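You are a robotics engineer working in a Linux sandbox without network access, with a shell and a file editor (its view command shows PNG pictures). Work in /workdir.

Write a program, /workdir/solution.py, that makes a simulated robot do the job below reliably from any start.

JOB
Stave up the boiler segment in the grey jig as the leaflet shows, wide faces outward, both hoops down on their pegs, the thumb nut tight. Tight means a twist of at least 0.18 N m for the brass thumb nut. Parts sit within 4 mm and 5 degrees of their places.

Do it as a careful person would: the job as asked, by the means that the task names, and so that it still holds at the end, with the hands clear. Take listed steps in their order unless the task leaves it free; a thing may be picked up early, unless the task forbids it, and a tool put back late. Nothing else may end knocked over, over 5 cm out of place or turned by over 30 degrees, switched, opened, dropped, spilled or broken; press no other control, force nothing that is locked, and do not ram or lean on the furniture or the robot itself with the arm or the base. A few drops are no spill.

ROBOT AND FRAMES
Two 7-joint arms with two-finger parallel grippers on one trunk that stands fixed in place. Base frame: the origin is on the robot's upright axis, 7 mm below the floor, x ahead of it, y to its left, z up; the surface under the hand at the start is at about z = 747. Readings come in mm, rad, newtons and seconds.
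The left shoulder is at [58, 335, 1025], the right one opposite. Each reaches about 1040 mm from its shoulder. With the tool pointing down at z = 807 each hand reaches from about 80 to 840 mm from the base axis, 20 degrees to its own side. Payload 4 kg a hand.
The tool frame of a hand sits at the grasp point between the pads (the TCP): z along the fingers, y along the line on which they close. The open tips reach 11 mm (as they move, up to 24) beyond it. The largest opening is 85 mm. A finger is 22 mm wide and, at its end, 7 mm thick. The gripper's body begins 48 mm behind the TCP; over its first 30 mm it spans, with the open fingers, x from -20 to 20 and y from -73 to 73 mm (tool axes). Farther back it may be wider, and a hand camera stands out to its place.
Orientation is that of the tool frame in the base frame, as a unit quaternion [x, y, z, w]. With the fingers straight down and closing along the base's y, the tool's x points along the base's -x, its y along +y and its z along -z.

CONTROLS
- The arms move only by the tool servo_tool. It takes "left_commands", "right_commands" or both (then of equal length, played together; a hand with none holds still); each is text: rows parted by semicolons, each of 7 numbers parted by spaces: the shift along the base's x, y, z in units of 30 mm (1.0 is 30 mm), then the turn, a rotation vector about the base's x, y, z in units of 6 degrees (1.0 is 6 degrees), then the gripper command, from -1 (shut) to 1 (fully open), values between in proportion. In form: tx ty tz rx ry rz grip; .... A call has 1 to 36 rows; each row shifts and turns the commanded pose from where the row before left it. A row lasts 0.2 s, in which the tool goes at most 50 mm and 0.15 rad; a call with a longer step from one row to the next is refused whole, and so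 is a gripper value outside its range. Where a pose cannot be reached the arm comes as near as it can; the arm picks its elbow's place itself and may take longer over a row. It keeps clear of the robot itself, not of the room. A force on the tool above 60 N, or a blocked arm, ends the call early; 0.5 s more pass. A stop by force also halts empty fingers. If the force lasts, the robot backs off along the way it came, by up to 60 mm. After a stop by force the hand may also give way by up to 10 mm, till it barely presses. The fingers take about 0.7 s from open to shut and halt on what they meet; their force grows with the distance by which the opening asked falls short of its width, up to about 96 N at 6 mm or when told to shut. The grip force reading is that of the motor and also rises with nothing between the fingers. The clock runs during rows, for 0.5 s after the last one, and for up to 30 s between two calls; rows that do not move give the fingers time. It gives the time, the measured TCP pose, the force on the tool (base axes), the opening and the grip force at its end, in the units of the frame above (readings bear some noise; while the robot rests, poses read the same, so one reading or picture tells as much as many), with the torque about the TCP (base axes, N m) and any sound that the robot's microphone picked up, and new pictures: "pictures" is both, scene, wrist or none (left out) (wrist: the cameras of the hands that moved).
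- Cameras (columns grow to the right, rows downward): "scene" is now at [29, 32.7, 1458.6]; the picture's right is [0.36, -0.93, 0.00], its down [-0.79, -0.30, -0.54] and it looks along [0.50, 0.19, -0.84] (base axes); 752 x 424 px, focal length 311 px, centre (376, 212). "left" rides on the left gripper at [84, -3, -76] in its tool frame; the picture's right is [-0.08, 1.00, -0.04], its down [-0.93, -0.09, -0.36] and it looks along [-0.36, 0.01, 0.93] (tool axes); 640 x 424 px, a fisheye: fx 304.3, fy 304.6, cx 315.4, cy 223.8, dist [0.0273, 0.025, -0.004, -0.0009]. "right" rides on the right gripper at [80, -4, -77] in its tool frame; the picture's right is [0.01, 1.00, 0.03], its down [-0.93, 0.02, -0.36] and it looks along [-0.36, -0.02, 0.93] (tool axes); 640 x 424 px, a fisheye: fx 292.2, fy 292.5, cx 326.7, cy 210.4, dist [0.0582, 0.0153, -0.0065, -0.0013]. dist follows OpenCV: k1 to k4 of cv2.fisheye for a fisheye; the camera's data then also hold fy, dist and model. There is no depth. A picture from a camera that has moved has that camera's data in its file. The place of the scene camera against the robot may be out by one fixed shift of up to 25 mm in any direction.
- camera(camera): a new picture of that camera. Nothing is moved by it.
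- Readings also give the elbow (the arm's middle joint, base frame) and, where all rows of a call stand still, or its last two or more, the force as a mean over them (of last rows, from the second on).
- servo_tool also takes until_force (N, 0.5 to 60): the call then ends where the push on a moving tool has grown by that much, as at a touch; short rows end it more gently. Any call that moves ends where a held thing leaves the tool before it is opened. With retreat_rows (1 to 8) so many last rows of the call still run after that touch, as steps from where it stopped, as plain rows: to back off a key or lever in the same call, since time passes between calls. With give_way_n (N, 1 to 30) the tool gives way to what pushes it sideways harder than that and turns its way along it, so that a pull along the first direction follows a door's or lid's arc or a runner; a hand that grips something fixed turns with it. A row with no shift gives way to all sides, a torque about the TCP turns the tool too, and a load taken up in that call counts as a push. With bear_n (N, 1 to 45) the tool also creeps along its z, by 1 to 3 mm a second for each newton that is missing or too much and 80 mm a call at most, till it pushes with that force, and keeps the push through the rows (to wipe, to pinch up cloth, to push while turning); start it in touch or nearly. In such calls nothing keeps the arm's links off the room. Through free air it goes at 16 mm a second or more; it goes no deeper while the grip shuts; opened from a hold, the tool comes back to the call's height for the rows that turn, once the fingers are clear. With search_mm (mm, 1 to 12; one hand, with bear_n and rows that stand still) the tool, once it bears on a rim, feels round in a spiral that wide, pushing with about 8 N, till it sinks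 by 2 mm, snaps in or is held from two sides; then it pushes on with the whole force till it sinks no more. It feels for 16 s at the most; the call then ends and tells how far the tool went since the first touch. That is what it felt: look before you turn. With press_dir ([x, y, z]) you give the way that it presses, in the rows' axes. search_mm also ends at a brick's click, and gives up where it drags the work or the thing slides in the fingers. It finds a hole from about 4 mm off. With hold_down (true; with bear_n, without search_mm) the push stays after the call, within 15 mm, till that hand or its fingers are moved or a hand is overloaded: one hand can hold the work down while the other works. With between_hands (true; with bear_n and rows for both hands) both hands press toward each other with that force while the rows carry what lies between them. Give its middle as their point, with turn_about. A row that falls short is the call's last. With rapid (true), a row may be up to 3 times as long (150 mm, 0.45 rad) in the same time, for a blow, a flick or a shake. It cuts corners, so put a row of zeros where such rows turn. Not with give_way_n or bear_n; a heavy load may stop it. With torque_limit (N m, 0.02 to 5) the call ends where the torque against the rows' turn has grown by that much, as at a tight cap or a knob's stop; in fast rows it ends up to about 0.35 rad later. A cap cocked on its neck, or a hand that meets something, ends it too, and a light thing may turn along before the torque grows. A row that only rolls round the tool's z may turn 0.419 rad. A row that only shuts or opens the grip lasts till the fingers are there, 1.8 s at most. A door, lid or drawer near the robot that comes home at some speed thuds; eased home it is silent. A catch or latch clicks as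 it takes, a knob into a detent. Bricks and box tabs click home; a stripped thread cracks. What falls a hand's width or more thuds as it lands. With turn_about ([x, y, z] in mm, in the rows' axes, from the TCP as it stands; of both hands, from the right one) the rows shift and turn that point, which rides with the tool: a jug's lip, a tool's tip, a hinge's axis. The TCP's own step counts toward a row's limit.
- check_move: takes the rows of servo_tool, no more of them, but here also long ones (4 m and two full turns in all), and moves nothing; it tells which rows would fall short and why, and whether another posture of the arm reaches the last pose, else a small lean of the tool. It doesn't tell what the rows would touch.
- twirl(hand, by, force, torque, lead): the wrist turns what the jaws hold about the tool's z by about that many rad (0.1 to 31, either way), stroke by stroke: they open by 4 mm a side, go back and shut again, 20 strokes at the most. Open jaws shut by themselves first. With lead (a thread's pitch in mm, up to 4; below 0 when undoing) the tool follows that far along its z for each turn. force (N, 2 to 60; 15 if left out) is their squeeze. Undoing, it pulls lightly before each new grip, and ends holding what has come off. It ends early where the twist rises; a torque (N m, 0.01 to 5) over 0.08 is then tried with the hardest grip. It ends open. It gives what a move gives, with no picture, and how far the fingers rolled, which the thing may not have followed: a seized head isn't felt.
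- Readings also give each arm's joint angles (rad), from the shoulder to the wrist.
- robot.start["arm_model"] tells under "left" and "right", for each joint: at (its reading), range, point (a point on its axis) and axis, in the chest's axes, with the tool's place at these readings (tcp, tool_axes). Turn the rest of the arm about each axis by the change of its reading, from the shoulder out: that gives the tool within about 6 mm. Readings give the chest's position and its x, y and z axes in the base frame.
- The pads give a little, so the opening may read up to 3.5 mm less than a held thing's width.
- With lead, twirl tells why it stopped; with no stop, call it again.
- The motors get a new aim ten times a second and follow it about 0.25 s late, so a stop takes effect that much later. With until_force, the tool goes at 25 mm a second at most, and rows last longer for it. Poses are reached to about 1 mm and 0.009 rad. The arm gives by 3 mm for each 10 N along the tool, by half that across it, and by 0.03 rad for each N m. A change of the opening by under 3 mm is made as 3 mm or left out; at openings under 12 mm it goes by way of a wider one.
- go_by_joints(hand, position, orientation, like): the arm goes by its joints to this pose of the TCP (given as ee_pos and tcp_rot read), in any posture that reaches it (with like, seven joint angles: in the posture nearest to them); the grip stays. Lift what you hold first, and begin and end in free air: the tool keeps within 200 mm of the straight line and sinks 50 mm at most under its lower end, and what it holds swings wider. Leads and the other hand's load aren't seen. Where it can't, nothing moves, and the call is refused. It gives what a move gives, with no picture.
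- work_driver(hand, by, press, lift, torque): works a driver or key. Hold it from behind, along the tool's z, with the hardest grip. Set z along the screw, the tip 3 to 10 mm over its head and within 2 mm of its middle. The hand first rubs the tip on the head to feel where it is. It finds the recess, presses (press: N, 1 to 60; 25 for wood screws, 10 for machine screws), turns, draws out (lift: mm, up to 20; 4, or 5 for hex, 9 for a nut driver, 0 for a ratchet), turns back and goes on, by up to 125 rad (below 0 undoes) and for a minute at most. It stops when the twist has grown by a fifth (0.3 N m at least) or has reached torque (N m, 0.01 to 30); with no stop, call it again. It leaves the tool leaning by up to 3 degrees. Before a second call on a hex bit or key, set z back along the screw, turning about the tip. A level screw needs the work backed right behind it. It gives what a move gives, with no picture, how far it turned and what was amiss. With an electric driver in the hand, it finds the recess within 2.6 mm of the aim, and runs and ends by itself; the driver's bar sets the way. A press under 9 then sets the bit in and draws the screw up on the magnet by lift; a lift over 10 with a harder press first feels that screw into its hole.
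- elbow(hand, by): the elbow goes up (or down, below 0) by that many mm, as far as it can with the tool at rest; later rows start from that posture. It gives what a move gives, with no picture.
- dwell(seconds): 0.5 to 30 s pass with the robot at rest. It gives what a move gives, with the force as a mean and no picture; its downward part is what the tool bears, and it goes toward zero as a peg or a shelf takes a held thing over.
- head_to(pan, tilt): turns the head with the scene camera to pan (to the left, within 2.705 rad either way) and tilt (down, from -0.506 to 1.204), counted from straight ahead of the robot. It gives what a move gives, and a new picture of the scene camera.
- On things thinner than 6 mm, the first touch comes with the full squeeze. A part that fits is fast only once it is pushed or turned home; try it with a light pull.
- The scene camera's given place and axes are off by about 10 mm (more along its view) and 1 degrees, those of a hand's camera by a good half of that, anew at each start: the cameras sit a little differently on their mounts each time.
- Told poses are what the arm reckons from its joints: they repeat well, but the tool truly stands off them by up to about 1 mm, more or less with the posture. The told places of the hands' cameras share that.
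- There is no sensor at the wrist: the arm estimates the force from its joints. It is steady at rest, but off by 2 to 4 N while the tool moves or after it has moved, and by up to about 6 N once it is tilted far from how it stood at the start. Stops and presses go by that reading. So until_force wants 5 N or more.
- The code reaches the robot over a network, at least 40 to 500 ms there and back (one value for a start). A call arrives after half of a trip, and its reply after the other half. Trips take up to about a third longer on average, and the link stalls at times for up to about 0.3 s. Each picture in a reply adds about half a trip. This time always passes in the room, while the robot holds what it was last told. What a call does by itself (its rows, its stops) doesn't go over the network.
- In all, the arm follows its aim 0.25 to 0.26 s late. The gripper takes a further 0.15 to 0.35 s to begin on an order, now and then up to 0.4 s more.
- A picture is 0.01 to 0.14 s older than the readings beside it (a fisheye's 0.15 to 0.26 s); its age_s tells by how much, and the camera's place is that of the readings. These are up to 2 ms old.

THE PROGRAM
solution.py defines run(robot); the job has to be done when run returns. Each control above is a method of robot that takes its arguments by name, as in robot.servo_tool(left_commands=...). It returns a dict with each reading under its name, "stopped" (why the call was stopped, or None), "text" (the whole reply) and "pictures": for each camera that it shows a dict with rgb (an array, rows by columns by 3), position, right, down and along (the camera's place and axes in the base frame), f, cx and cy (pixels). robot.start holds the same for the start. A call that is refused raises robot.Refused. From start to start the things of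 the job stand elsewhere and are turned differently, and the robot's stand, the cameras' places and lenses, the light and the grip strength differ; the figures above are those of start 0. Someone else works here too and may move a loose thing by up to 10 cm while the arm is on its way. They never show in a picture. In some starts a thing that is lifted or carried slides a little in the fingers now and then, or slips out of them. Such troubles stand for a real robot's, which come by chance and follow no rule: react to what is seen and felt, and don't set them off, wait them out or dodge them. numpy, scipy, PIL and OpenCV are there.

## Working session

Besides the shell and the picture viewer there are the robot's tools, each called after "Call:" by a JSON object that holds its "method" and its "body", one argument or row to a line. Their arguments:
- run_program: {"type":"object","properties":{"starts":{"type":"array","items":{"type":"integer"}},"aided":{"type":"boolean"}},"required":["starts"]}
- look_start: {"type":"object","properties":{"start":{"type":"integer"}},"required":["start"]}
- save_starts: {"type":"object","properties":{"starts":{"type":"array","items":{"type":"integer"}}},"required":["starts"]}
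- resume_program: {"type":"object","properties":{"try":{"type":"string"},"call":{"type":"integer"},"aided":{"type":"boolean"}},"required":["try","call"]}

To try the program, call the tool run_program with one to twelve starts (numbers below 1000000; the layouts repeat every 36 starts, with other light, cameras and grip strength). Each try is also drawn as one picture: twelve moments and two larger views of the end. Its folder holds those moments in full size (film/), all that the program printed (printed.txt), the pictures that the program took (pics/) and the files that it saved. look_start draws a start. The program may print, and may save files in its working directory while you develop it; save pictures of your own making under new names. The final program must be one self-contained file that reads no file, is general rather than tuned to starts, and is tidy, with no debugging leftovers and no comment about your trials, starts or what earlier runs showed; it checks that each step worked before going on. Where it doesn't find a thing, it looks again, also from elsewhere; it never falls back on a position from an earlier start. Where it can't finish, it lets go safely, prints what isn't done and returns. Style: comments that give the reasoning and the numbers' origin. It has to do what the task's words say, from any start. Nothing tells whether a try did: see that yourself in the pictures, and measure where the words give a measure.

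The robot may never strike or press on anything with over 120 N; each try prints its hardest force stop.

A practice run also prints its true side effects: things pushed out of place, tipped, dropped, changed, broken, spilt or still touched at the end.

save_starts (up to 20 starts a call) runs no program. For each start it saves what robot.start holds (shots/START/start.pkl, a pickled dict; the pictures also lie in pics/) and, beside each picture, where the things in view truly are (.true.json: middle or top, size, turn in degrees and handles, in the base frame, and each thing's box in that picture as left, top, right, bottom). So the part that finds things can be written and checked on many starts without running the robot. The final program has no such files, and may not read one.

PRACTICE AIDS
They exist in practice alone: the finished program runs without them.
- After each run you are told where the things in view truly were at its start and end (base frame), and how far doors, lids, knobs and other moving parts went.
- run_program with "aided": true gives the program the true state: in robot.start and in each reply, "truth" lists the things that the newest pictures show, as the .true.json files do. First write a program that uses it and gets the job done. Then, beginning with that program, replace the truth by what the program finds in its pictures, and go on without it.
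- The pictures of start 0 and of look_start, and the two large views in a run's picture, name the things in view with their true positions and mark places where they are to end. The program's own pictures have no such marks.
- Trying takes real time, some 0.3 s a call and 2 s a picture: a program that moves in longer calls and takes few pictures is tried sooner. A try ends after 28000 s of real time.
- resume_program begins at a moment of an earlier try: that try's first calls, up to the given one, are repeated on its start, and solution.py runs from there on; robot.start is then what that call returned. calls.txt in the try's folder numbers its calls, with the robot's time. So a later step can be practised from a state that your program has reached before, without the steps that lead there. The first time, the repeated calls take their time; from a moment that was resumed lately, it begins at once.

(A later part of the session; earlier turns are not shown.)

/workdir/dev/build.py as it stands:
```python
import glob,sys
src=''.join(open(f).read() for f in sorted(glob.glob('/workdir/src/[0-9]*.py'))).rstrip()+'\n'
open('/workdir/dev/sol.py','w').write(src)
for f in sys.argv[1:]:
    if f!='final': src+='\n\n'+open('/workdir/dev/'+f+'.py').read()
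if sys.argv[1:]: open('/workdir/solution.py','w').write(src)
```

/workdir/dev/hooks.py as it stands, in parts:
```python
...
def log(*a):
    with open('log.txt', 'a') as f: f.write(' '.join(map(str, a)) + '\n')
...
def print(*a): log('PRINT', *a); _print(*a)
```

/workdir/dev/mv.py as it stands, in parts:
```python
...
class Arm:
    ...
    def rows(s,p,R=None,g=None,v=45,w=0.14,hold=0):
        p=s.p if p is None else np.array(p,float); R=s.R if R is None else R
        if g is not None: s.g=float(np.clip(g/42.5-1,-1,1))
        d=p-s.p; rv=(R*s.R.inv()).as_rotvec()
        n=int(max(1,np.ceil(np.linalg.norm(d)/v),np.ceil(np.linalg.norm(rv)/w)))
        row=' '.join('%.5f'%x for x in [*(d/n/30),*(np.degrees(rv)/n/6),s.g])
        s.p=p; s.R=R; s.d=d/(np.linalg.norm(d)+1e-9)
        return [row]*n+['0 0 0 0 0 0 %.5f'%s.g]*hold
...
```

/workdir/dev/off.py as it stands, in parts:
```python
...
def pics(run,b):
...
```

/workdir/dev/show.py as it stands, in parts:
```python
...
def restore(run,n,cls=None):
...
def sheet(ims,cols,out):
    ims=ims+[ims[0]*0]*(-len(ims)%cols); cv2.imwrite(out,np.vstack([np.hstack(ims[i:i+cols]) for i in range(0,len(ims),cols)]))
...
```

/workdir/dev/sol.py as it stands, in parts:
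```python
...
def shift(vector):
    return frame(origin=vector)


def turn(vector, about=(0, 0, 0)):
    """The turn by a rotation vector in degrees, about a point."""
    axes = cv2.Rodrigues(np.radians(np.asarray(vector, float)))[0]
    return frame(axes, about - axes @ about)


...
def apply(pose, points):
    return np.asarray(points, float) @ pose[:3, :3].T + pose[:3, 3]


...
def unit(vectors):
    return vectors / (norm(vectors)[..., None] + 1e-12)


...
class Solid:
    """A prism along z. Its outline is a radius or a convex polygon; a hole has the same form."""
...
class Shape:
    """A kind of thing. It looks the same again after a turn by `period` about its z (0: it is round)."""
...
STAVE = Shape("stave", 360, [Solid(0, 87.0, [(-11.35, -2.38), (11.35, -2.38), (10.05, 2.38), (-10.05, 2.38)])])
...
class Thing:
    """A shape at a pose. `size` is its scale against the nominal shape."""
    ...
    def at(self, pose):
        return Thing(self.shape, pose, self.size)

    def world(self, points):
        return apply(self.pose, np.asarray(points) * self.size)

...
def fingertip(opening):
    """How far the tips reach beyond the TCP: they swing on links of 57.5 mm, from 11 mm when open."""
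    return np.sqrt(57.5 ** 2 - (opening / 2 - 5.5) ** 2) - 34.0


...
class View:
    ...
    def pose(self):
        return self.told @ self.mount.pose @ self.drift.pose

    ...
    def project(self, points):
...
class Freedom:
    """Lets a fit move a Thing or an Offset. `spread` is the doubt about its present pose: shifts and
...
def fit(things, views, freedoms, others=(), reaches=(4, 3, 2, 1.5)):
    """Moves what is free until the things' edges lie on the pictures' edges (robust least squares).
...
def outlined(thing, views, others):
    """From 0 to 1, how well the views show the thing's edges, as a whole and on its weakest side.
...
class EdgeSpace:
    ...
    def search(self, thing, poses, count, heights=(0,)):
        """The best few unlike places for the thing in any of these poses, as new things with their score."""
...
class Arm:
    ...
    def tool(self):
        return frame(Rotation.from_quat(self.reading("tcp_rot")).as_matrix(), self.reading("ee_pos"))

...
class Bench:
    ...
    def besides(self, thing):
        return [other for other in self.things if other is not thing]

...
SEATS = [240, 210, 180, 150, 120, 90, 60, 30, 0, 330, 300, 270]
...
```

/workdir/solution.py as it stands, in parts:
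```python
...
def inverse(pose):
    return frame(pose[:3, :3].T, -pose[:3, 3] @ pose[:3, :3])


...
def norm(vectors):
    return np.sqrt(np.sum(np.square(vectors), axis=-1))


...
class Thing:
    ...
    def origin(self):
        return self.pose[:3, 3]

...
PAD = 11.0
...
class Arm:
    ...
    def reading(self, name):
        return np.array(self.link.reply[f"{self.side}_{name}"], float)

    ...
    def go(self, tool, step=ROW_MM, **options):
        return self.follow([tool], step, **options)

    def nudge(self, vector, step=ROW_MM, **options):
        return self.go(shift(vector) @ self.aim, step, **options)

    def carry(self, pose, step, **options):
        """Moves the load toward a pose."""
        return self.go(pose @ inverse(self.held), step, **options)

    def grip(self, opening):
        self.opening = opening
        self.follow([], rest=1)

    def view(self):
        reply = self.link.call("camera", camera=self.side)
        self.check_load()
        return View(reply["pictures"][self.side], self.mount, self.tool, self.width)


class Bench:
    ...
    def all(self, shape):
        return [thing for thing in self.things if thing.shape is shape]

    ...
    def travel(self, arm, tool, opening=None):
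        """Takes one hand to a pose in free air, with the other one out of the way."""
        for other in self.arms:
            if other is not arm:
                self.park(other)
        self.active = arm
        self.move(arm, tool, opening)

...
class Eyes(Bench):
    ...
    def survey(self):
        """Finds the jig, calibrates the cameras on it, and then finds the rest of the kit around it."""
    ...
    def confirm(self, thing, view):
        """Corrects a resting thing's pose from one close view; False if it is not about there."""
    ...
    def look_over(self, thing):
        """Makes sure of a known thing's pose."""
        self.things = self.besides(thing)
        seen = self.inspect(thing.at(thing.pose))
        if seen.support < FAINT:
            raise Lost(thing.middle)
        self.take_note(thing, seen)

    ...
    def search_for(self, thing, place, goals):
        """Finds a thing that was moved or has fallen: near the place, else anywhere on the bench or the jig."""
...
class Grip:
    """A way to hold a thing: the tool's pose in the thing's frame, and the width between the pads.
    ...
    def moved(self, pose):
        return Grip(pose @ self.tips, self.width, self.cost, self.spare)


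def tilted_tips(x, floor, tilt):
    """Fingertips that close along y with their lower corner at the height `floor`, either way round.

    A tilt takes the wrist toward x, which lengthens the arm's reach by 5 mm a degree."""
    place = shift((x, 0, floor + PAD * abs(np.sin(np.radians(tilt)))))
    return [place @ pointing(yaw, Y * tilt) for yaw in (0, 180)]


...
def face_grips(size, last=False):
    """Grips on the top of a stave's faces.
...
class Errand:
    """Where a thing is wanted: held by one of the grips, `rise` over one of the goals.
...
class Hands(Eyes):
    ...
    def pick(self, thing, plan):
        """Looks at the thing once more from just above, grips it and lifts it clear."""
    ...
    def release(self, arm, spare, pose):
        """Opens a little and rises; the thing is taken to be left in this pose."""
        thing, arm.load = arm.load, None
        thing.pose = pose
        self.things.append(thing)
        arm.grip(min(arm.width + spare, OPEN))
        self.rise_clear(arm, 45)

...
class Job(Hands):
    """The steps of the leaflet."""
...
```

View /tmp/a.png

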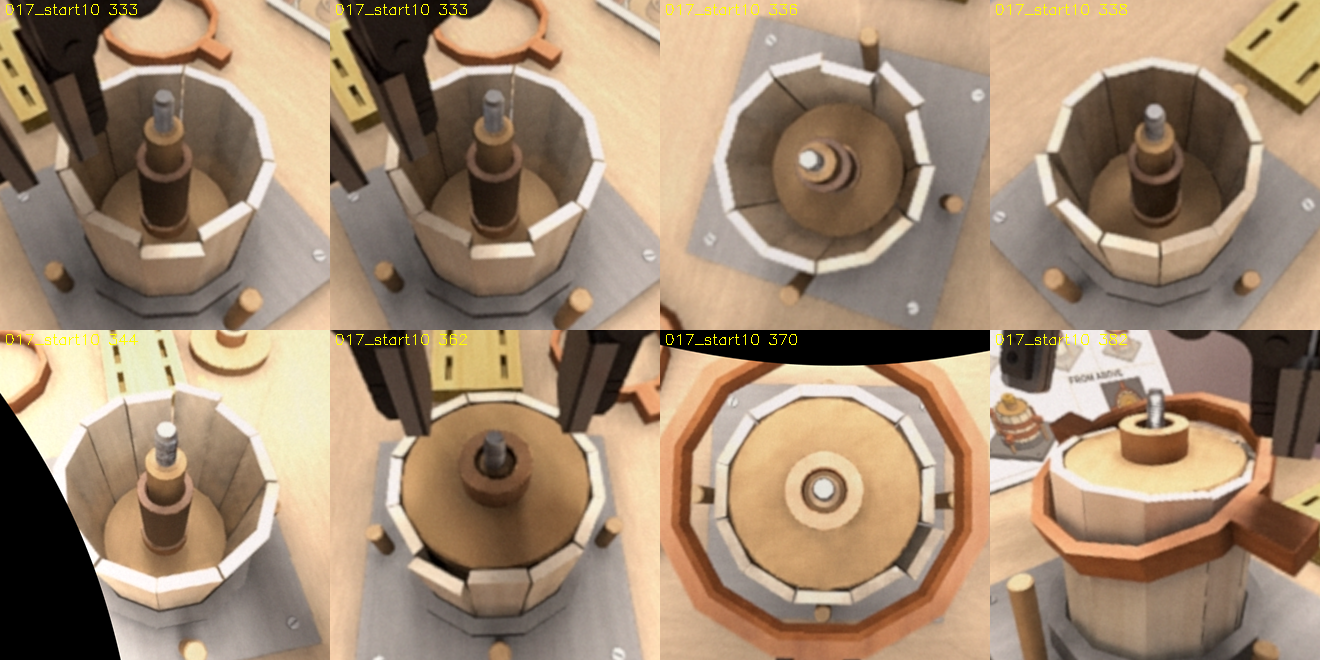

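```bash
cd /workdir/dev && cat > inh.py <<'E'
from show import *
def inhand(run):
    """yields n, job, arm, true middle, true tilt, view maker"""
    L=open(f'/workdir/runs/{run}/log.txt').read().split('\n'); n=0
    for l in L:
        if l[:1]=='#': n=int(l.split()[0][1:])
        m=re.search(r'inhand .* (\[.*\]) \| .* true (\(.*\)) tilt (\S+)/',l)
        if m:
            b=restore(run,n); a=[a for a in b.arms if a.load][0]; r=np.array(eval(m[1]))
            held=a.held@shift(r[:3])@turn(r[3:])
            yield n,b,a,a.load.at(a.tool@held).middle+eval(m[2]),float(m[3]),r
if __name__=='__main__':
  for k in (0,3,4,7,8,10):
    run=f'017_start{k}'; rows=[]
    for n,b,a,T,tilt,r in inhand(run):
        t=a.load.at(a.carried); d=(T-t.middle)@t.pose[:3,:3]
        rows.append(f'{n}{t.shape.name[:2]}{a.side[0]} {d[0]:.1f},{d[1]:.1f},{d[2]:.1f} t{tilt:.0f}')
    print(k,' | '.join(rows))
E
python3 inh.py
```

```text
0 41fol -0.3,-0.2,0.0 t1 | 55sll 0.5,-0.2,4.1 t0 | 69stl 0.0,0.1,0.3 t0 | 86stl 0.1,-0.3,0.5 t0 | 103stl -0.1,0.1,0.6 t0 | 120stl 0.2,-0.2,1.5 t0 | 137stl -0.0,0.2,0.1 t0 | 154stl -0.6,-0.2,0.4 t0 | 172stl -0.5,0.0,-0.4 t0 | 189stl -0.4,-0.5,0.9 t0 | 206stl -0.0,0.1,1.0 t0 | 223stl -0.7,0.8,0.9 t0 | 240stl -0.5,-0.2,-0.5 t0 | 285stl -0.6,-0.0,0.2 t0 | 309fol -0.1,1.4,0.9 t0 | 343hol -0.1,-0.2,0.1 t0
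3 72for 0.1,-0.7,0.5 t0 | 86slr -0.5,-0.8,0.1 t0 | 101stl -1.1,-0.3,0.2 t1 | 118stl -0.7,-0.5,-2.2 t0 | 135stl -1.7,-0.4,0.1 t0 | 153str -0.3,0.1,1.6 t1 | 170str 0.8,-0.2,-0.3 t0 | 187str 0.5,0.1,0.8 t0 | 206stl 2.2,-0.7,0.5 t2 | 224stl 1.3,0.2,1.8 t0 | 241stl 1.3,0.8,1.9 t0 | 258stl -0.1,0.5,-0.4 t1 | 275stl 0.6,0.9,2.1 t0 | 292stl 0.8,1.2,1.7 t0 | 316fol -1.2,0.1,-0.3 t0 | 370hor -1.0,-0.2,-4.4 t4
4 61fol 0.5,0.2,0.7 t0 | 75sll -0.1,-0.2,1.2 t0 | 90str -0.3,0.2,0.9 t1 | 139str -0.3,0.0,0.8 t1 | 156str -0.6,-0.0,-0.7 t0 | 173str 0.3,-0.6,1.2 t1 | 190str 0.5,-0.3,1.0 t1 | 207str 0.1,-0.0,0.7 t0 | 229str -0.0,-0.6,-0.6 t0 | 246str 1.0,-0.1,0.8 t1 | 263str 0.6,0.3,0.7 t0 | 280str 1.1,0.1,-1.6 t1 | 299str 0.5,1.1,1.6 t0 | 316str -0.8,1.0,0.3 t0
7 41fol 0.6,0.1,0.8 t0 | 57slr -0.4,-0.6,0.1 t0 | 72stl -0.7,0.3,0.6 t0 | 89stl 0.1,-0.3,1.3 t0 | 106stl 0.1,-0.1,1.2 t0 | 123stl 0.9,-0.1,1.0 t0 | 141stl 0.7,0.0,0.5 t0 | 247str 0.9,0.0,1.6 t1 | 265stl -0.9,0.8,1.1 t0 | 283stl -0.7,0.8,0.8 t1 | 287stl 8.5,0.4,2.7 t8 | 292stl 7.9,-0.3,3.4 t8 | 314stl -0.4,0.3,-0.3 t0 | 331stl 0.1,-0.2,0.4 t0 | 379str -2.2,-0.1,0.6 t0 | 397stl -1.2,0.5,1.4 t0 | 414stl -1.4,-0.5,1.1 t1 | 431stl -0.3,0.1,1.7 t1 | 470fol 0.1,0.2,0.5 t0 | 506hol -1.1,0.3,-5.1 t1 | 520hor 0.2,-0.6,1.1 t1
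8 40fol 0.6,-0.3,-0.1 t0 | 54sll -0.1,-0.3,1.3 t0 | 68stl 0.1,-0.6,0.2 t0 | 85stl 0.2,-0.1,0.5 t0 | 102stl -0.5,-0.8,1.2 t1 | 119stl 0.4,-1.0,0.8 t0 | 136stl 0.8,-0.4,0.6 t0 | 153stl 0.6,-0.1,0.6 t1 | 171stl 0.9,-0.3,1.3 t1 | 188stl 0.6,0.3,1.1 t0 | 205stl 1.1,0.4,0.7 t0 | 222stl -0.4,1.2,1.3 t1 | 239stl -0.5,0.5,1.0 t0 | 256stl -0.6,0.1,0.7 t0 | 266stl -1.5,-0.1,0.6 t1
10 41fol 0.1,0.2,0.2 t0 | 55sll 1.0,0.1,1.8 t0 | 69stl 0.7,0.6,1.4 t0 | 86stl 0.1,1.0,2.6 t0 | 103stl -0.7,0.6,1.6 t0 | 120stl -0.6,-0.6,1.4 t0 | 137stl -0.8,-0.3,2.1 t0 | 154stl -0.2,-0.6,0.8 t0 | 172stl 0.2,-0.6,1.0 t0 | 189stl -0.4,-0.7,1.9 t0 | 236str -0.4,-0.3,0.6 t0 | 253str -1.2,0.2,2.3 t0 | 271stl 0.9,0.6,1.5 t0 | 301str -0.2,-0.3,-0.0 t179 | 324stl 0.2,0.6,2.2 t179 | 356fol 0.8,0.8,1.2 t0
```

```bash
cd /workdir/dev && cat > /tmp/t.py <<'E'
from inh import *
ims=[]
for run,ns in (('017_start7',(141,283,314,123,431)),('017_start10',(271,86)),('017_start3',(118,206,101)),('017_start0',(103,)),('017_start8',(239,))):
    for n,b,a,T,tilt,r in inhand(run):
        if n in ns:
            v=pics(run,b)[n](); t=a.load.at(a.carried)
            C=t.world([(x,y,z) for x,y in STAVE.solids[0].corners for z in (0,87)]); uv=v.project(C); c=(uv.min(0)+uv.max(0))/2; k=2.6
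            M=np.array([[k,0,55-k*c[0]],[0,k,300-k*c[1]]]); im=cv2.warpAffine(v.rgb[...,::-1].copy(),M,(110,600),flags=cv2.INTER_CUBIC)
            for p in uv@M[:,:2].T+M[:,2]: cv2.circle(im,tuple(np.round(p).astype(int).tolist()),1,(0,255,0),-1)
            cv2.putText(im,f'{run[9:]}:{n} {np.degrees(np.arcsin(a.tool[2,0])):.0f}',(2,12),0,.4,(0,255,255)); ims.append(im)
sheet(ims,12,'/tmp/a.png')
E
python3 - < /tmp/t.py
```

```text
(no output)
```

View /tmp/a.png

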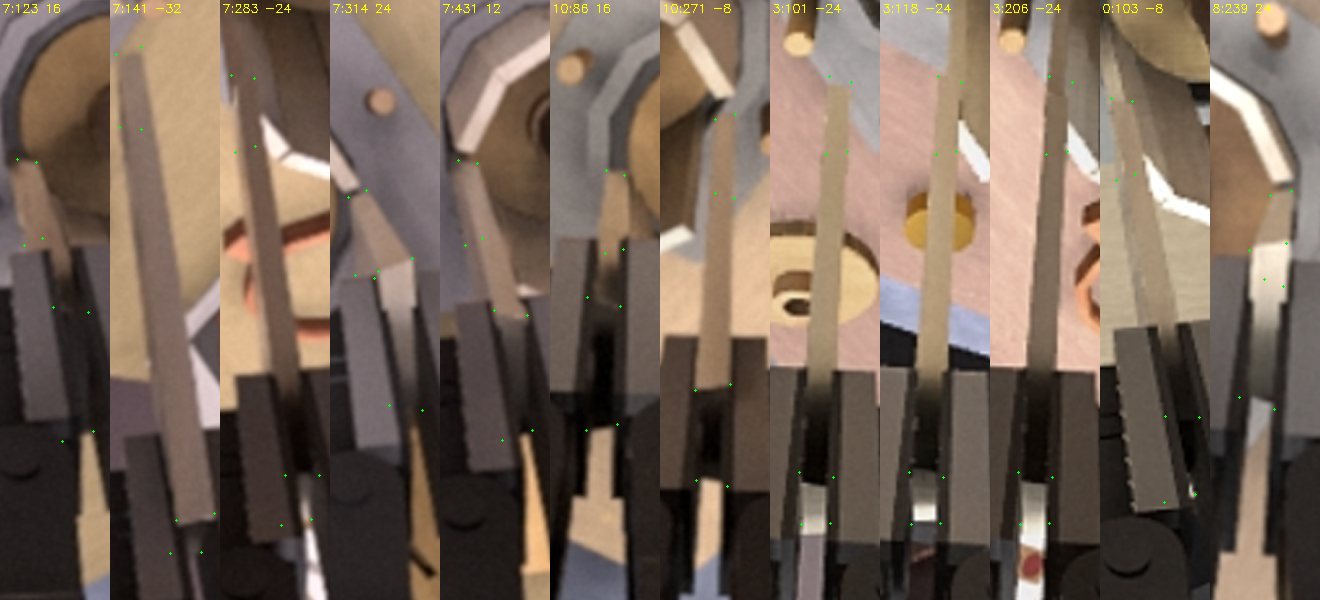

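```bash
cd /workdir/dev && grep -E "^#(32[7-9]|33[0-2]|36[0-3]|39[0-2]|42[4-6]|57[5-6]) " ../runs/017_start4/log.txt | sed 's/ j \[[^]]*\]//' | cut -c1-170; echo; grep -E "^#(29[4-8]) " ../runs/017_start10/log.txt | sed 's/ j \[[^]]*\]//' | cut -c1-170; grep SURV ../runs/017_start4/log.txt | cut -c1-60; python3 sm.py 017 4 | tail -22 | grep -v -e FOUND -e LOST | cut -c1-150
```

```text
#327 667.0 r camer pick/view [594.9, 33.8, 793.3] F [-2.8, 1.1, -1.2] w 32.8 0.1
#328 668.1 r servo attempt/pick [594.8, 33.0, 783.7] F [-1.3, 2.7, -0.4] w 32.8 0.1
#329 669.9 r servo attempt/pick [595.1, 32.9, 754.2] F [-1.9, 2.0, -0.3] w 32.8 0.1
#330 671.3 r servo pick/grip [595.7, 34.7, 759.2] F [-2.1, 1.9, 5.7] w 0.0 44.7
#331 673.1 r servo pick/grip [595.5, 34.6, 759.2] F [-0.5, 1.8, -2.7] w 32.8 0.1
#332 674.1 r servo attempt/pick [595.0, 31.4, 790.2] F [-3.4, 3.8, -3.1] w 32.8 0.0
#360 749.0 r servo attempt/pick [607.9, 45.8, 785.7] F [-1.6, 0.3, -1.5] w 33.2 0.1
#361 751.0 r servo attempt/pick [607.3, 44.2, 756.4] F [-1.6, 2.5, -0.4] w 33.2 0.1
#362 752.4 r servo pick/grip [607.1, 44.6, 758.0] F [-1.6, 2.6, 1.8] w 21.1 55.5
#363 753.4 r servo attempt/pick [606.2, 44.0, 769.4] F [-0.7, 1.6, -1.0] w 0.0 40.8 stopped in row 3 (right hand): the held thing left the tool; the commanded pose is now
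#390 828.8 r camer pick/view [606.3, 43.5, 795.9] F [-1.6, 1.3, -2.0] w 32.8 0.2
#391 829.9 r servo attempt/pick [607.1, 42.8, 786.1] F [-0.7, 0.2, -1.1] w 32.8 0.1
#392 831.9 r servo attempt/pick [606.2, 42.7, 756.4] F [-1.2, 0.3, -1.9] w 32.8 0.1
#424 912.6 l servo pick/grip [625.8, 30.1, 759.8] F [-0.3, 4.4, 9.9] w 0.0 44.5
#425 914.5 l servo pick/grip [625.7, 30.3, 759.8] F [0.7, 2.0, 2.8] w 32.8 0.0
#426 915.5 l servo attempt/pick [623.6, 30.2, 790.8] F [-1.5, 0.3, 1.2] w 32.8 0.1
#575 1283.0 r servo attempt/pick [606.0, 29.1, 752.2] F [-2.5, 3.4, 0.2] w 32.8 0.0
#576 1284.8 r servo pick/grip [605.9, 30.9, 756.8] F [-0.5, 4.0, 0.0] w 0.0 44.0 stopped in row 1 (right hand): the held thing left the tool; the commanded pose is now th

#294 583.5 r camer pick/view [397.8, -107.9, 808.1] F [2.0, -1.1, 0.3] w 32.8 0.1
#295 584.4 r servo attempt/pick [398.0, -108.4, 797.4] F [0.9, -1.3, 1.7] w 32.8 0.0
#296 586.3 r servo attempt/pick [401.0, -110.0, 767.2] F [-0.1, -1.7, 0.9] w 32.8 0.0
#297 587.7 r servo pick/grip [401.1, -110.2, 767.3] F [-0.1, -1.6, 1.3] w 23.1 80.3
#298 588.8 r servo attempt/pick [400.6, -109.8, 788.1] F [0.9, -1.3, -1.4] w 23.1 80.2
SURVEY size 1.021 [ 567.39 -150.49  742.66] [('jig', 0.85, 0
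#600 stave r32 RELAY(-200,-135,0) c0.69
  INSPECT stave 0.65 > 0.59 [-165.6 -95.5 2.6] z [-0.02 1. 0. ] true (0.1, 0.3, 0.6) tilt 90/90
#629 stave r58 RELAY(-100,-135,0) c0.57 STOP(#634 pick/grip stopped in row 1 (right hand): the held thing left the tool; the comm)
  INSPECT stave 0.63 > 0.6 [-180.8 -101.1 2.9] z [-0.04 1. 0. ] true (0.0, 0.2, 0.3) tilt 90/90
#658 stave r32 RELAY(-200,-135,0) c0.64
  INSPECT stave 0.63 > 0.61 [-178.1 -98.8 2.5] z [-0.02 1. 0.01] true (0.6, -0.3, 0.7) tilt 90/89
#687 stave r57 RELAY(-100,-135,0) c0.54 STOP(#692 pick/grip stopped in row 1 (right hand): the held thing left the tool; the comm)
  INSPECT stave 0.61 > 0.62 [-195. -103.4 2.8] z [-0.03 1. 0.01] true (0.6, 0.4, 0.4) tilt 90/89
#716 stave r44 RELAY(-150,-135,0) c0.11
  INSPECT stave 0.68 > 0.63 [-147.3 -149.5 2.9] z [0.02 1. 0. ] true (0.7, 0.3, 0.3) tilt 90/90
  PRINT Stopped, since a stave could not be brought to its place. Not done: the staves, the upper former, the hoop on the short pegs, the hoop on the 
```

```bash
cd /workdir/dev && cat > exp.py <<'E'
def lay(job, stave, spot, yaw, lean):
    goal = job.top @ shift((*spot, 0)) @ turn(Z * yaw)
    plan = job.plan(stave, Errand(face_grips(job.size), [goal], 30)); arm = plan.arm
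    job.pick(stave, plan)
    job.travel(arm, shift(20 * Z) @ goal @ inverse(arm.held))
    arm.carry(shift(2 * Z) @ goal @ turn(X * lean), 5)
    job.release(arm, 30, goal @ shift(Z * 2.4) @ turn(X * np.copysign(90, lean)))
    try: job.look_over(stave)
    except Lost as l: job.search_for(stave, l.place, [goal])
def _run0(robot):
    job = Job(robot); job.survey()
    staves = sorted(job.all(STAVE), key=lambda s: norm(s.origin[:2]))
    for stave, spot, yaw, lean in ((staves[0], (-110, -135), 90, 15), (staves[1], (10, -135), -90, -15)):
        lay(job, stave, spot, yaw, lean)
        for tilt, touch, ask in ((45, 1, 0), (45, 1, 20.5), (45, 0, 20.5), (30, 1, 20.5), (60, 1, 20.5), (45, 1, 18.5), (0, 1, 0), (15, 1, 0), (30, 1, 0)):
            size = job.size
            grips = [Grip(turn(Z * y) @ tips, 21.5 * size, 0, 11) for y in (90, -90) for tips in tilted_tips(PAD * np.cos(np.radians(90 - tilt)) - 2.5 * size, 45 * size, 90 - tilt)]
            grips += [g.moved(stave.end_for_end) for g in grips]
            plan = job.plan(stave, Errand(grips, [stave.pose], 30)); arm = plan.arm
            if not arm: print('no plan', tilt); continue
            job.travel(arm, shift(40 * Z) @ stave.pose @ plan.grip.pose, plan.grip.opening)
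            if not job.confirm(stave, arm.view()):
                job.search_for(stave, stave.middle, [stave.pose]); print('moved'); continue
            g = stave.pose @ plan.grip.pose
            arm.go(shift(8 * Z) @ g, 10); arm.go(shift(-6 * touch * Z) @ g, 1.5, until_force=6)
            z0, f0 = (arm.tool - g)[2, 3], arm.reading('contact_force')[2]
            arm.grip(ask); w1, f1, z1 = arm.width, arm.reading('finger_force'), (arm.tool - g)[2, 3]
            arm.nudge(12 * Z, 5, rest=5); w2, f2 = arm.width, arm.reading('finger_force')
            print('wide', 'up' if stave.pose[2, 1] < 0 else 'down', tilt, touch, ask, 'z %.1f F %.1f | w %.1f f %.0f z %.1f | w %.1f f %.0f' % (z0, f0, w1, f1, z1, w2, f2))
            arm.go(shift(1 * Z) @ g, 4, until_force=6); arm.grip(33); arm.nudge(30 * Z, 10)
            if w2 < max(ask + .4, 15): job.search_for(stave, stave.middle, [stave.pose])
E
python3 build.py hooks exp && python3 -c "import ast;ast.parse(open('/workdir/solution.py').read())"
```

```text
(no output)
```

Call:
{"method": "run_program", "body": {
  "starts": [2],
  "aided": true
}}

```text
start 2: the program ran to its end; ended at 527 s after 242 calls; force stops 0; side effects: none; picture: runs/018_start2/film.png
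truly, at the start (base frame, mm): bossed former middle [674.0, 245.0, 745.0], turned 102.0 degrees; bossed former middle [336.0, -66.0, 745.0], turned 107.0 degrees; long spacer sleeve middle [650.0, -114.0, 759.0], turned -124.0 degrees; bevelled stave middle [757.0, 176.0, 781.0], turned -142.0 degrees; bevelled stave middle [729.0, 154.0, 781.0], turned -142.0 degrees; bevelled stave middle [701.0, 132.0, 781.0], turned -142.0 degrees; bevelled stave middle [784.0, 142.0, 781.0], turned -142.0 degrees; bevelled stave middle [756.0, 120.0, 781.0], turned -142.0 degrees; bevelled stave middle [728.0, 98.0, 781.0], turned -142.0 degrees; bevelled stave middle [477.0, -44.0, 781.0], turned -142.0 degrees; bevelled stave middle [449.0, -66.0, 781.0], turned -142.0 degrees; bevelled stave middle [422.0, -88.0, 781.0], turned -142.0 degrees; bevelled stave middle [504.0, -78.0, 781.0], turned -142.0 degrees; bevelled stave middle [476.0, -100.0, 781.0], turned -142.0 degrees; bevelled stave middle [448.0, -122.0, 781.0], turned -142.0 degrees; clamping hoop middle [799.0, 22.0, 739.0], turned 130.0 degrees
truly, at the end (base frame, mm): bossed former middle [674.0, 245.0, 745.0], turned 102.0 degrees; bossed former middle [336.0, -66.0, 745.0], turned 107.0 degrees; long spacer sleeve middle [650.0, -114.0, 759.0], turned -124.0 degrees; bevelled stave middle [477.0, -44.0, 781.0], turned -142.0 degrees; bevelled stave middle [479.0, 93.0, 735.0], turned 129.0 degrees; bevelled stave middle [577.0, 164.0, 735.0], turned -47.0 degrees; bevelled stave middle [504.0, -78.0, 781.0], turned -142.0 degrees; bevelled stave middle [476.0, -100.0, 781.0], turned -142.0 degrees; bevelled stave middle [448.0, -122.0, 781.0], turned -142.0 degrees; clamping hoop middle [799.0,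 22.0, 739.0], turned 130.0 degrees; clamping hoop middle [535.0, -178.0, 739.0], turned -170.0 degrees; brass thumb nut middle [424.0, -24.0, 741.0], turned -68.0 degrees
wide down 45 1 0 z -0.6 F -0.2 | w 22.9 f 78 z -0.1 | w 22.9 f 78
wide down 45 1 20.5 z -0.9 F -0.3 | w 22.9 f 20 z -0.1 | w 22.9 f 20
wide down 45 0 20.5 z -0.6 F -0.8 | w 22.9 f 20 z 0.1 | w 22.9 f 20
wide down 30 1 20.5 z -0.1 F 1.4 | w 22.5 f 19 z 0.6 | w 22.5 f 20
wide down 60 1 20.5 z -0.8 F 0.2 | w 22.9 f 21 z -0.3 | w 22.9 f 21
wide down 45 1 18.5 z -0.4 F -0.1 | w 22.9 f 30 z -0.0 | w 22.9 f 30
wide down 0 1 0 z 0.0 F 4.7 | w 22.5 f 77 z 0.8 | w 22.5 f 78
wide down 15 1 0 z 0.5 F 4.2 | w 22.5 f 78 z 1.1 | w 22.5 f 78
wide down 30 1 0 z -0.4 F 1.9 | w 22.5 f 78 z 0.2 | w 22.5 f 78
wide up 45 1 0 z -1.1 F 4.5 | w 23.5 f 78 z -0.8 | w 23.5 f 78
wide up 45 1 20.5 z -1.3 F 4.0 | w 23.5 f 15 z -0.8 | w 23.5 f 14
wide up 45 0 20.5 z 0.0 F 1.3 | w 23.5 f 14 z 0.6 | w 23.5 f 15
wide up 30 1 20.5 z -1.2 F 4.5 | w 23.5 f 16 z -0.6 | w 23.5 f 16
wide up 60 1 20.5 z -1.3 F 3.4 | w 23.5 f 15 z -0.9 | w 23.5 f 15
wide up 45 1 18.5 z -1.2 F 3.8 | w 23.5 f 38 z -0.6 | w 23.5 f 38
wide up 0 1 0 z -1.4 F 1.2 | w 23.5 f 78 z -0.4 | w 23.5 f 78
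wide up 15 1 0 z -1.4 F 3.6 | w 23.5 f 78 z -0.6 | w 23.5 f 78
wide up 30 1 0 z -1.0 F 4.1 | w 23.5 f 78 z -0.0 | w 23.5 f 78
```

```bash
cd /workdir/dev && cat > /tmp/t.py <<'E'
from show import *
for f in sorted(glob.glob('/workdir/runs/01[2-7]*/log.txt')):
    L=open(f).read().split('\n'); out=[]; cur=''
    for i,l in enumerate(L):
        if l.startswith('SURVEY'): size=float(l.split()[2])
        if l.startswith('PICK'): cur=l
        if 'lower/carry' in l and 'hoop' in cur:
            h=float(re.search(r'to \[(.*)\]',cur)[1].split()[2]) if ' to ' in cur else None
            o=eval(L[i+1][8:]); out.append('%.1f%s F%s'%((99.6*size-h)-(o[2]-3) if h else -o[2],'t'*('touch' in l),re.search(r'F \[.*?, .*?, (.*?)\]',l)[1]))
    if out: print(f.split('/')[-2],out)
CAP=Shape('stave',360,[Solid(86.9,87,STAVE.solids[0].corners)])
for k in (0,3,7,8,10):
    run=f'017_start{k}'; L=open(f'/workdir/runs/{run}/log.txt').read().split('\n'); S=pickle.load(open(f'/workdir/runs/{run}/states.pkl','rb'))
    n=min(m for m in S if sum(t[3] for t in S[m]['things'])==14); b=restore(run,n); P=pics(run,b); V=[P[m]() for m in sorted(P) if m>n][:3]
    R=[]
    for s in b.all(STAVE):
        seat=min(map(b.seat,SEATS),key=lambda p:norm(p[:3,3]-s.origin)); row=[]
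        for d in ((0,0,0),(0,0,9),(0,9,0),(0,0,-9)):
            G=[Thing(CAP,seat@shift(d)@turn(X*lean),b.size) for lean in (-1.5,0,1.5,3)]
            for g in G:
                fit([g],V,[Freedom(g,(0.8,0.3,0.5),(1,0.5,2),g.pose)],b.besides(s),(3,2,1.5)); g.o=outlined(g,V,b.besides(s))
            g=max(G,key=lambda g:g.support+g.o); row+=[g.o]+([g.support,*apply(inverse(seat),g.world(Z*87))[1:]-(0,87*b.size)] if not any(d) else [])
        R.append(row)
    print(k); print(np.array(R).T.round(2))
E
python3 - < /tmp/t.py
```

```text
013_start1 ['57.4 F5.3', '31.3 F8.1']
013_start2 ['5.8t F-0.1', '24.8t F3.4', '33.3t F1.5', '23.8t F2.6', '29.6 F8.1', '33.5 F8.2']
013_start5 ['7.1t F0.3', '18.2t F1.9', '21.2t F-2.0', '-1.6t F0.4', '5.5t F-2.0', '14.3t F0.9']
013_start7 ['12.4t F1.6', '55.7 F10.9', '59.0 F10.7', '18.8t F3.1', '30.4 F8.1', '31.8 F9.2']
014_start2 ['3.5t F1.3', '18.0t F-0.9']
014_start20 ['4.4t F0.8', '4.0t F1.3']
014_start28 ['-2.9t F2.0', '2.0t F-0.9']
014_start5 ['2.1t F-3.0', '0.9t F-0.9']
017_start0 ['57.3 F7.9', '32.1t F2.0']
017_start10 ['-0.7t F2.5']
017_start3 ['39.4t F-1.3', '4.2t F-1.2']
017_start7 ['3.4t F1.6', '4.0t F-0.1']
0
[[ 0.43  0.3   0.39  0.61  0.63  0.29  0.41  0.69  0.61  0.59  0.67  0.68]
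 [ 0.79  0.73  0.78  0.91  0.92  0.83  0.86  0.98  0.92  0.93  0.95  0.96]
 [ 0.48  0.1   0.42 -0.31  0.06  0.32  0.19  0.1   0.04  0.11 -0.38 -0.38]
 [ 0.54  0.56  0.79  0.71  0.57  0.66  0.7   0.59  0.65  0.41  0.48  0.3 ]
 [ 0.23  0.38  0.34  0.37  0.41  0.29  0.19  0.41  0.33  0.35  0.37  0.41]
 [ 0.14  0.27  0.3   0.26  0.15  0.2   0.19  0.22  0.32  0.31  0.35  0.35]
 [ 0.35  0.4   0.35  0.32  0.3   0.34  0.24  0.35  0.35  0.27  0.3   0.35]]
3
[[ 0.6   0.56  0.67  0.55  0.4   0.43  0.25  0.39  0.56  0.37  0.16  0.66]
 [ 0.82  0.92  0.95  0.87  0.76  0.76  0.85  0.82  0.86  0.74  0.76  0.89]
 [-0.01 -0.28  0.1   0.05 -0.27 -0.39 -0.39 -0.42 -0.53 -0.25 -0.74 -0.86]
 [ 0.97  0.68  1.15  1.17  1.19  1.16  1.17  1.18  1.56  1.46  1.25  1.41]
 [ 0.36  0.41  0.33  0.35  0.31  0.31  0.27  0.34  0.34  0.28  0.2   0.4 ]
 [ 0.24  0.3   0.23  0.01  0.25  0.18  0.27  0.18  0.27  0.19  0.14  0.2 ]
 [ 0.29  0.33  0.29  0.28  0.3   0.23  0.27  0.33  0.36  0.29  0.24  0.38]]
7
[[ 0.33  0.4   0.57  0.48  0.55  0.5   0.45  0.55  0.58  0.56  0.34  0.43]
 [ 0.79  0.81  0.86  0.84  0.87  0.83  0.78  0.82  0.82  0.89  0.86  0.84]
 [ 0.07  0.33  0.58  0.44  0.29  0.68  0.74  0.35  0.28 -0.31 -0.33  0.63]
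 [ 0.98  1.03  0.95  0.5   0.39  1.05  1.29  1.18  1.15  0.73  0.13  1.02]
 [ 0.09  0.27  0.22  0.33  0.29  0.2   0.33  0.43  0.35  0.26  0.28  0.22]
 [ 0.07  0.06  0.27  0.13  0.17  0.14  0.13  0.15  0.17  0.14  0.16  0.16]
 [ 0.16  0.12  0.26  0.32  0.39  0.13  0.35  0.32  0.31  0.35  0.26  0.21]]
8
[[ 0.29  0.28  0.25  0.25  0.17  0.18  0.22  0.34  0.33  0.26  0.27  0.6 ]
 [ 0.8   0.64  0.66  0.68  0.69  0.49  0.65  0.7   0.66  0.66  0.77  0.76]
 [ 1.13  1.11  0.84  0.49 -0.04 -0.14 -0.09 -0.02  0.03  0.26  0.6   0.23]
 [ 1.15  0.98  0.76  0.5  -0.09  0.59  1.13  1.12  0.99  0.78  0.44  1.01]
 [ 0.11  0.29  0.26  0.2   0.21  0.25  0.19  0.15  0.21  0.31  0.31  0.32]
 [ 0.09  0.07  0.08  0.05  0.19  0.16  0.09  0.23  0.15  0.14  0.19  0.17]
 [ 0.18  0.21  0.16  0.23  0.15  0.19  0.26  0.26  0.21  0.21  0.37  0.15]]
10
[[ 0.26  0.36  0.43  0.42  0.4   0.2   0.3   0.58  0.43  0.6   0.58  0.25]
 [ 0.81  0.83  0.81  0.78  0.84  0.63  0.78  0.89  0.61  0.88  0.85  0.7 ]
 [ 0.18  0.07  0.17  0.29  0.44  0.29  0.55 -0.3  -0.93 -4.25  0.47 -1.11]
 [ 0.82  0.97  0.99  1.05  0.88  0.58  1.25  1.36  0.71  1.02  0.71 -0.17]
 [ 0.15  0.15  0.28  0.39  0.19  0.21  0.23  0.29  0.23  0.4   0.31  0.35]
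 [ 0.22  0.21  0.17  0.15  0.14  0.17  0.11  0.16  0.36  0.18  0.17  0.28]
 [ 0.15  0.31  0.23  0.27  0.18  0.15  0.29  0.37  0.37  0.24  0.29  0.16]]
```

```bash
cd /workdir/dev && cat > /tmp/t.py <<'E'
from inh import *
R=[]
for k in (0,3,4,7,8,10):
    run=f'017_start{k}'
    for n,b,arm,T,tilt,r in inhand(run):
        if arm.load.shape is not STAVE or (k==7 and n in (287,292)): continue
        view,load=pics(run,b)[n](),arm.load; told=view.pose
        fit([b.jig],[view],[Freedom(view.drift,0.6,0.06)],[*b.things,load.at(arm.carried)],(3,2,1.5))
        tool=view.pose@inverse(told)@arm.tool; pads=tool@shift(Z*(fingertip(arm.width)-7)); nom=load.at(tool@arm.held); row=[k,n,*((T-nom.middle)@nom.pose[:3,:3])]
        for reaches in ((4,3,2,1.5),(2,1.5)):
            g=load.at(nom.pose); fit([g],[view],[Freedom(g,(1,0.4,1),(0.2,0.7,0.2),pads)],b.things,reaches); row+=[*((T-g.middle)@g.pose[:3,:3])]
        R.append(row)
R=np.array(R); print(R[:,2:].mean(0),R[:,2:].std(0),np.abs(R[:,2:]).max(0),sep='\n'); print(R[np.abs(R[:,2::3]).max(1)>1.2].round(1))
CAP=Shape('stave',360,[Solid(86.9,87,STAVE.solids[0].corners)])
xs=np.linspace(-8.5,8.5,8); CAP.solids[0].fixed_edges=np.array([(x,y,87,1,0,0) for x in xs for y in (-2.38,2.38)]+[(e*10.7-e*y*.27,y,87,*unit(np.array([-e*.27,1,0]))) for e in (1,-1) for y in (0,)])
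for k in (0,3,7,8,10,-10):
    run=f'017_start{abs(k)}'; S=pickle.load(open(f'/workdir/runs/{run}/states.pkl','rb'))
    n=min(m for m in S if sum(t[3] for t in S[m]['things'])==14) if k>=0 else 284; b=restore(run,n); P=pics(run,b); V=[P[m]() for m in sorted(P) if m>n][:3]
    R=[]
    for way in SEATS:
        seat=b.seat(way); row=[]; O=[t for t in b.things if norm(t.origin-seat[:3,3])>8]
        for d in ((0,0,0),(0,0,12),(0,9,0),(0,0,-9)):
            G=[Thing(CAP,seat@shift(d)@turn(X*lean),b.size) for lean in (-1.5,0,1.5,3)]
            for g in G: fit([g],V,[Freedom(g,(0.8,0.3,0.5),(1,0.5,2),g.pose)],O,(3,2,1.5))
            row+=[max(g.support for g in G)]
        R.append(row)
    R=np.array(R); print(k,R[:,0].round(2),R[:,1:].max(0).round(2))
E
python3 - < /tmp/t.py
```

```text
[-0.05  0.01  1.01 -0.15 -0.08  0.94 -0.15 -0.07  0.99]
[0.73 0.49 0.91 0.72 0.45 0.87 0.71 0.45 0.89]
[1.95 1.35 3.32 1.99 1.5  4.19 2.19 1.5  4.2 ]
[[  3.  101.   -0.8   0.2   2.4  -1.3   0.2   1.1  -0.6   0.3   2.8]
 [  3.  135.   -1.9   0.1   2.   -2.    0.1   0.8  -2.2   0.1   1.7]
 [  3.  153.   -1.1  -0.3   1.9  -1.2  -0.5   1.4  -1.3  -0.5   1.4]
 [  3.  206.    1.4  -0.9   2.2   1.5  -0.7   2.5   1.5  -0.7   2.5]
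 [  3.  275.    0.6   0.5   2.9   1.4   0.1   2.2   1.1   0.2   2.6]
 [  3.  292.    1.3   1.3   2.5   1.2   0.7   1.6   1.2   0.7   1.6]
 [  4.  280.    1.4   0.1  -1.1   1.1   0.1  -0.8   1.1   0.1  -0.8]
 [  7.  379.   -1.6   0.1   0.9  -1.4   0.    1.   -1.5   0.    1. ]
 [  7.  397.   -1.2   0.4   1.2  -0.5   0.    1.3  -0.4   0.1   1.3]
 [  7.  414.   -1.5  -0.7   1.7  -1.6  -0.7   1.2  -1.6  -0.7   1.3]
 [  8.  102.   -1.   -0.8   1.2  -1.3  -0.9   1.1  -1.3  -0.9   1.1]
 [  8.  205.    1.3  -0.2   0.5   0.8   0.    0.6   0.8   0.1   0.6]
 [  8.  256.   -0.2   0.6   0.3  -1.2   0.4   0.   -1.2   0.4   0. ]]
0 [0.87 0.81 0.85 0.98 0.98 0.95 0.94 0.96 0.98 0.98 1.   0.99] [0.67 0.61 0.67]
3 [0.87 0.99 0.96 0.99 0.9  0.94 0.94 0.93 0.95 0.9  0.8  0.85] [0.67 0.58 0.69]
7 [0.91 0.91 0.97 0.96 0.97 0.91 0.86 0.94 0.93 0.98 0.93 0.96] [0.69 0.61 0.65]
8 [0.9  0.87 0.85 0.87 0.89 0.7  0.89 0.86 0.86 0.89 0.89 0.76] [0.64 0.52 0.63]
10 [0.95 0.93 0.95 0.88 0.95 0.77 0.86 0.93 0.55 0.91 0.91 0.69] [0.62 0.56 0.65]
-10 [0.94 0.98 0.91 0.87 0.94 0.75 0.59 0.87 0.85 0.87 0.91 0.37] [0.46 0.56 0.6 ]
```

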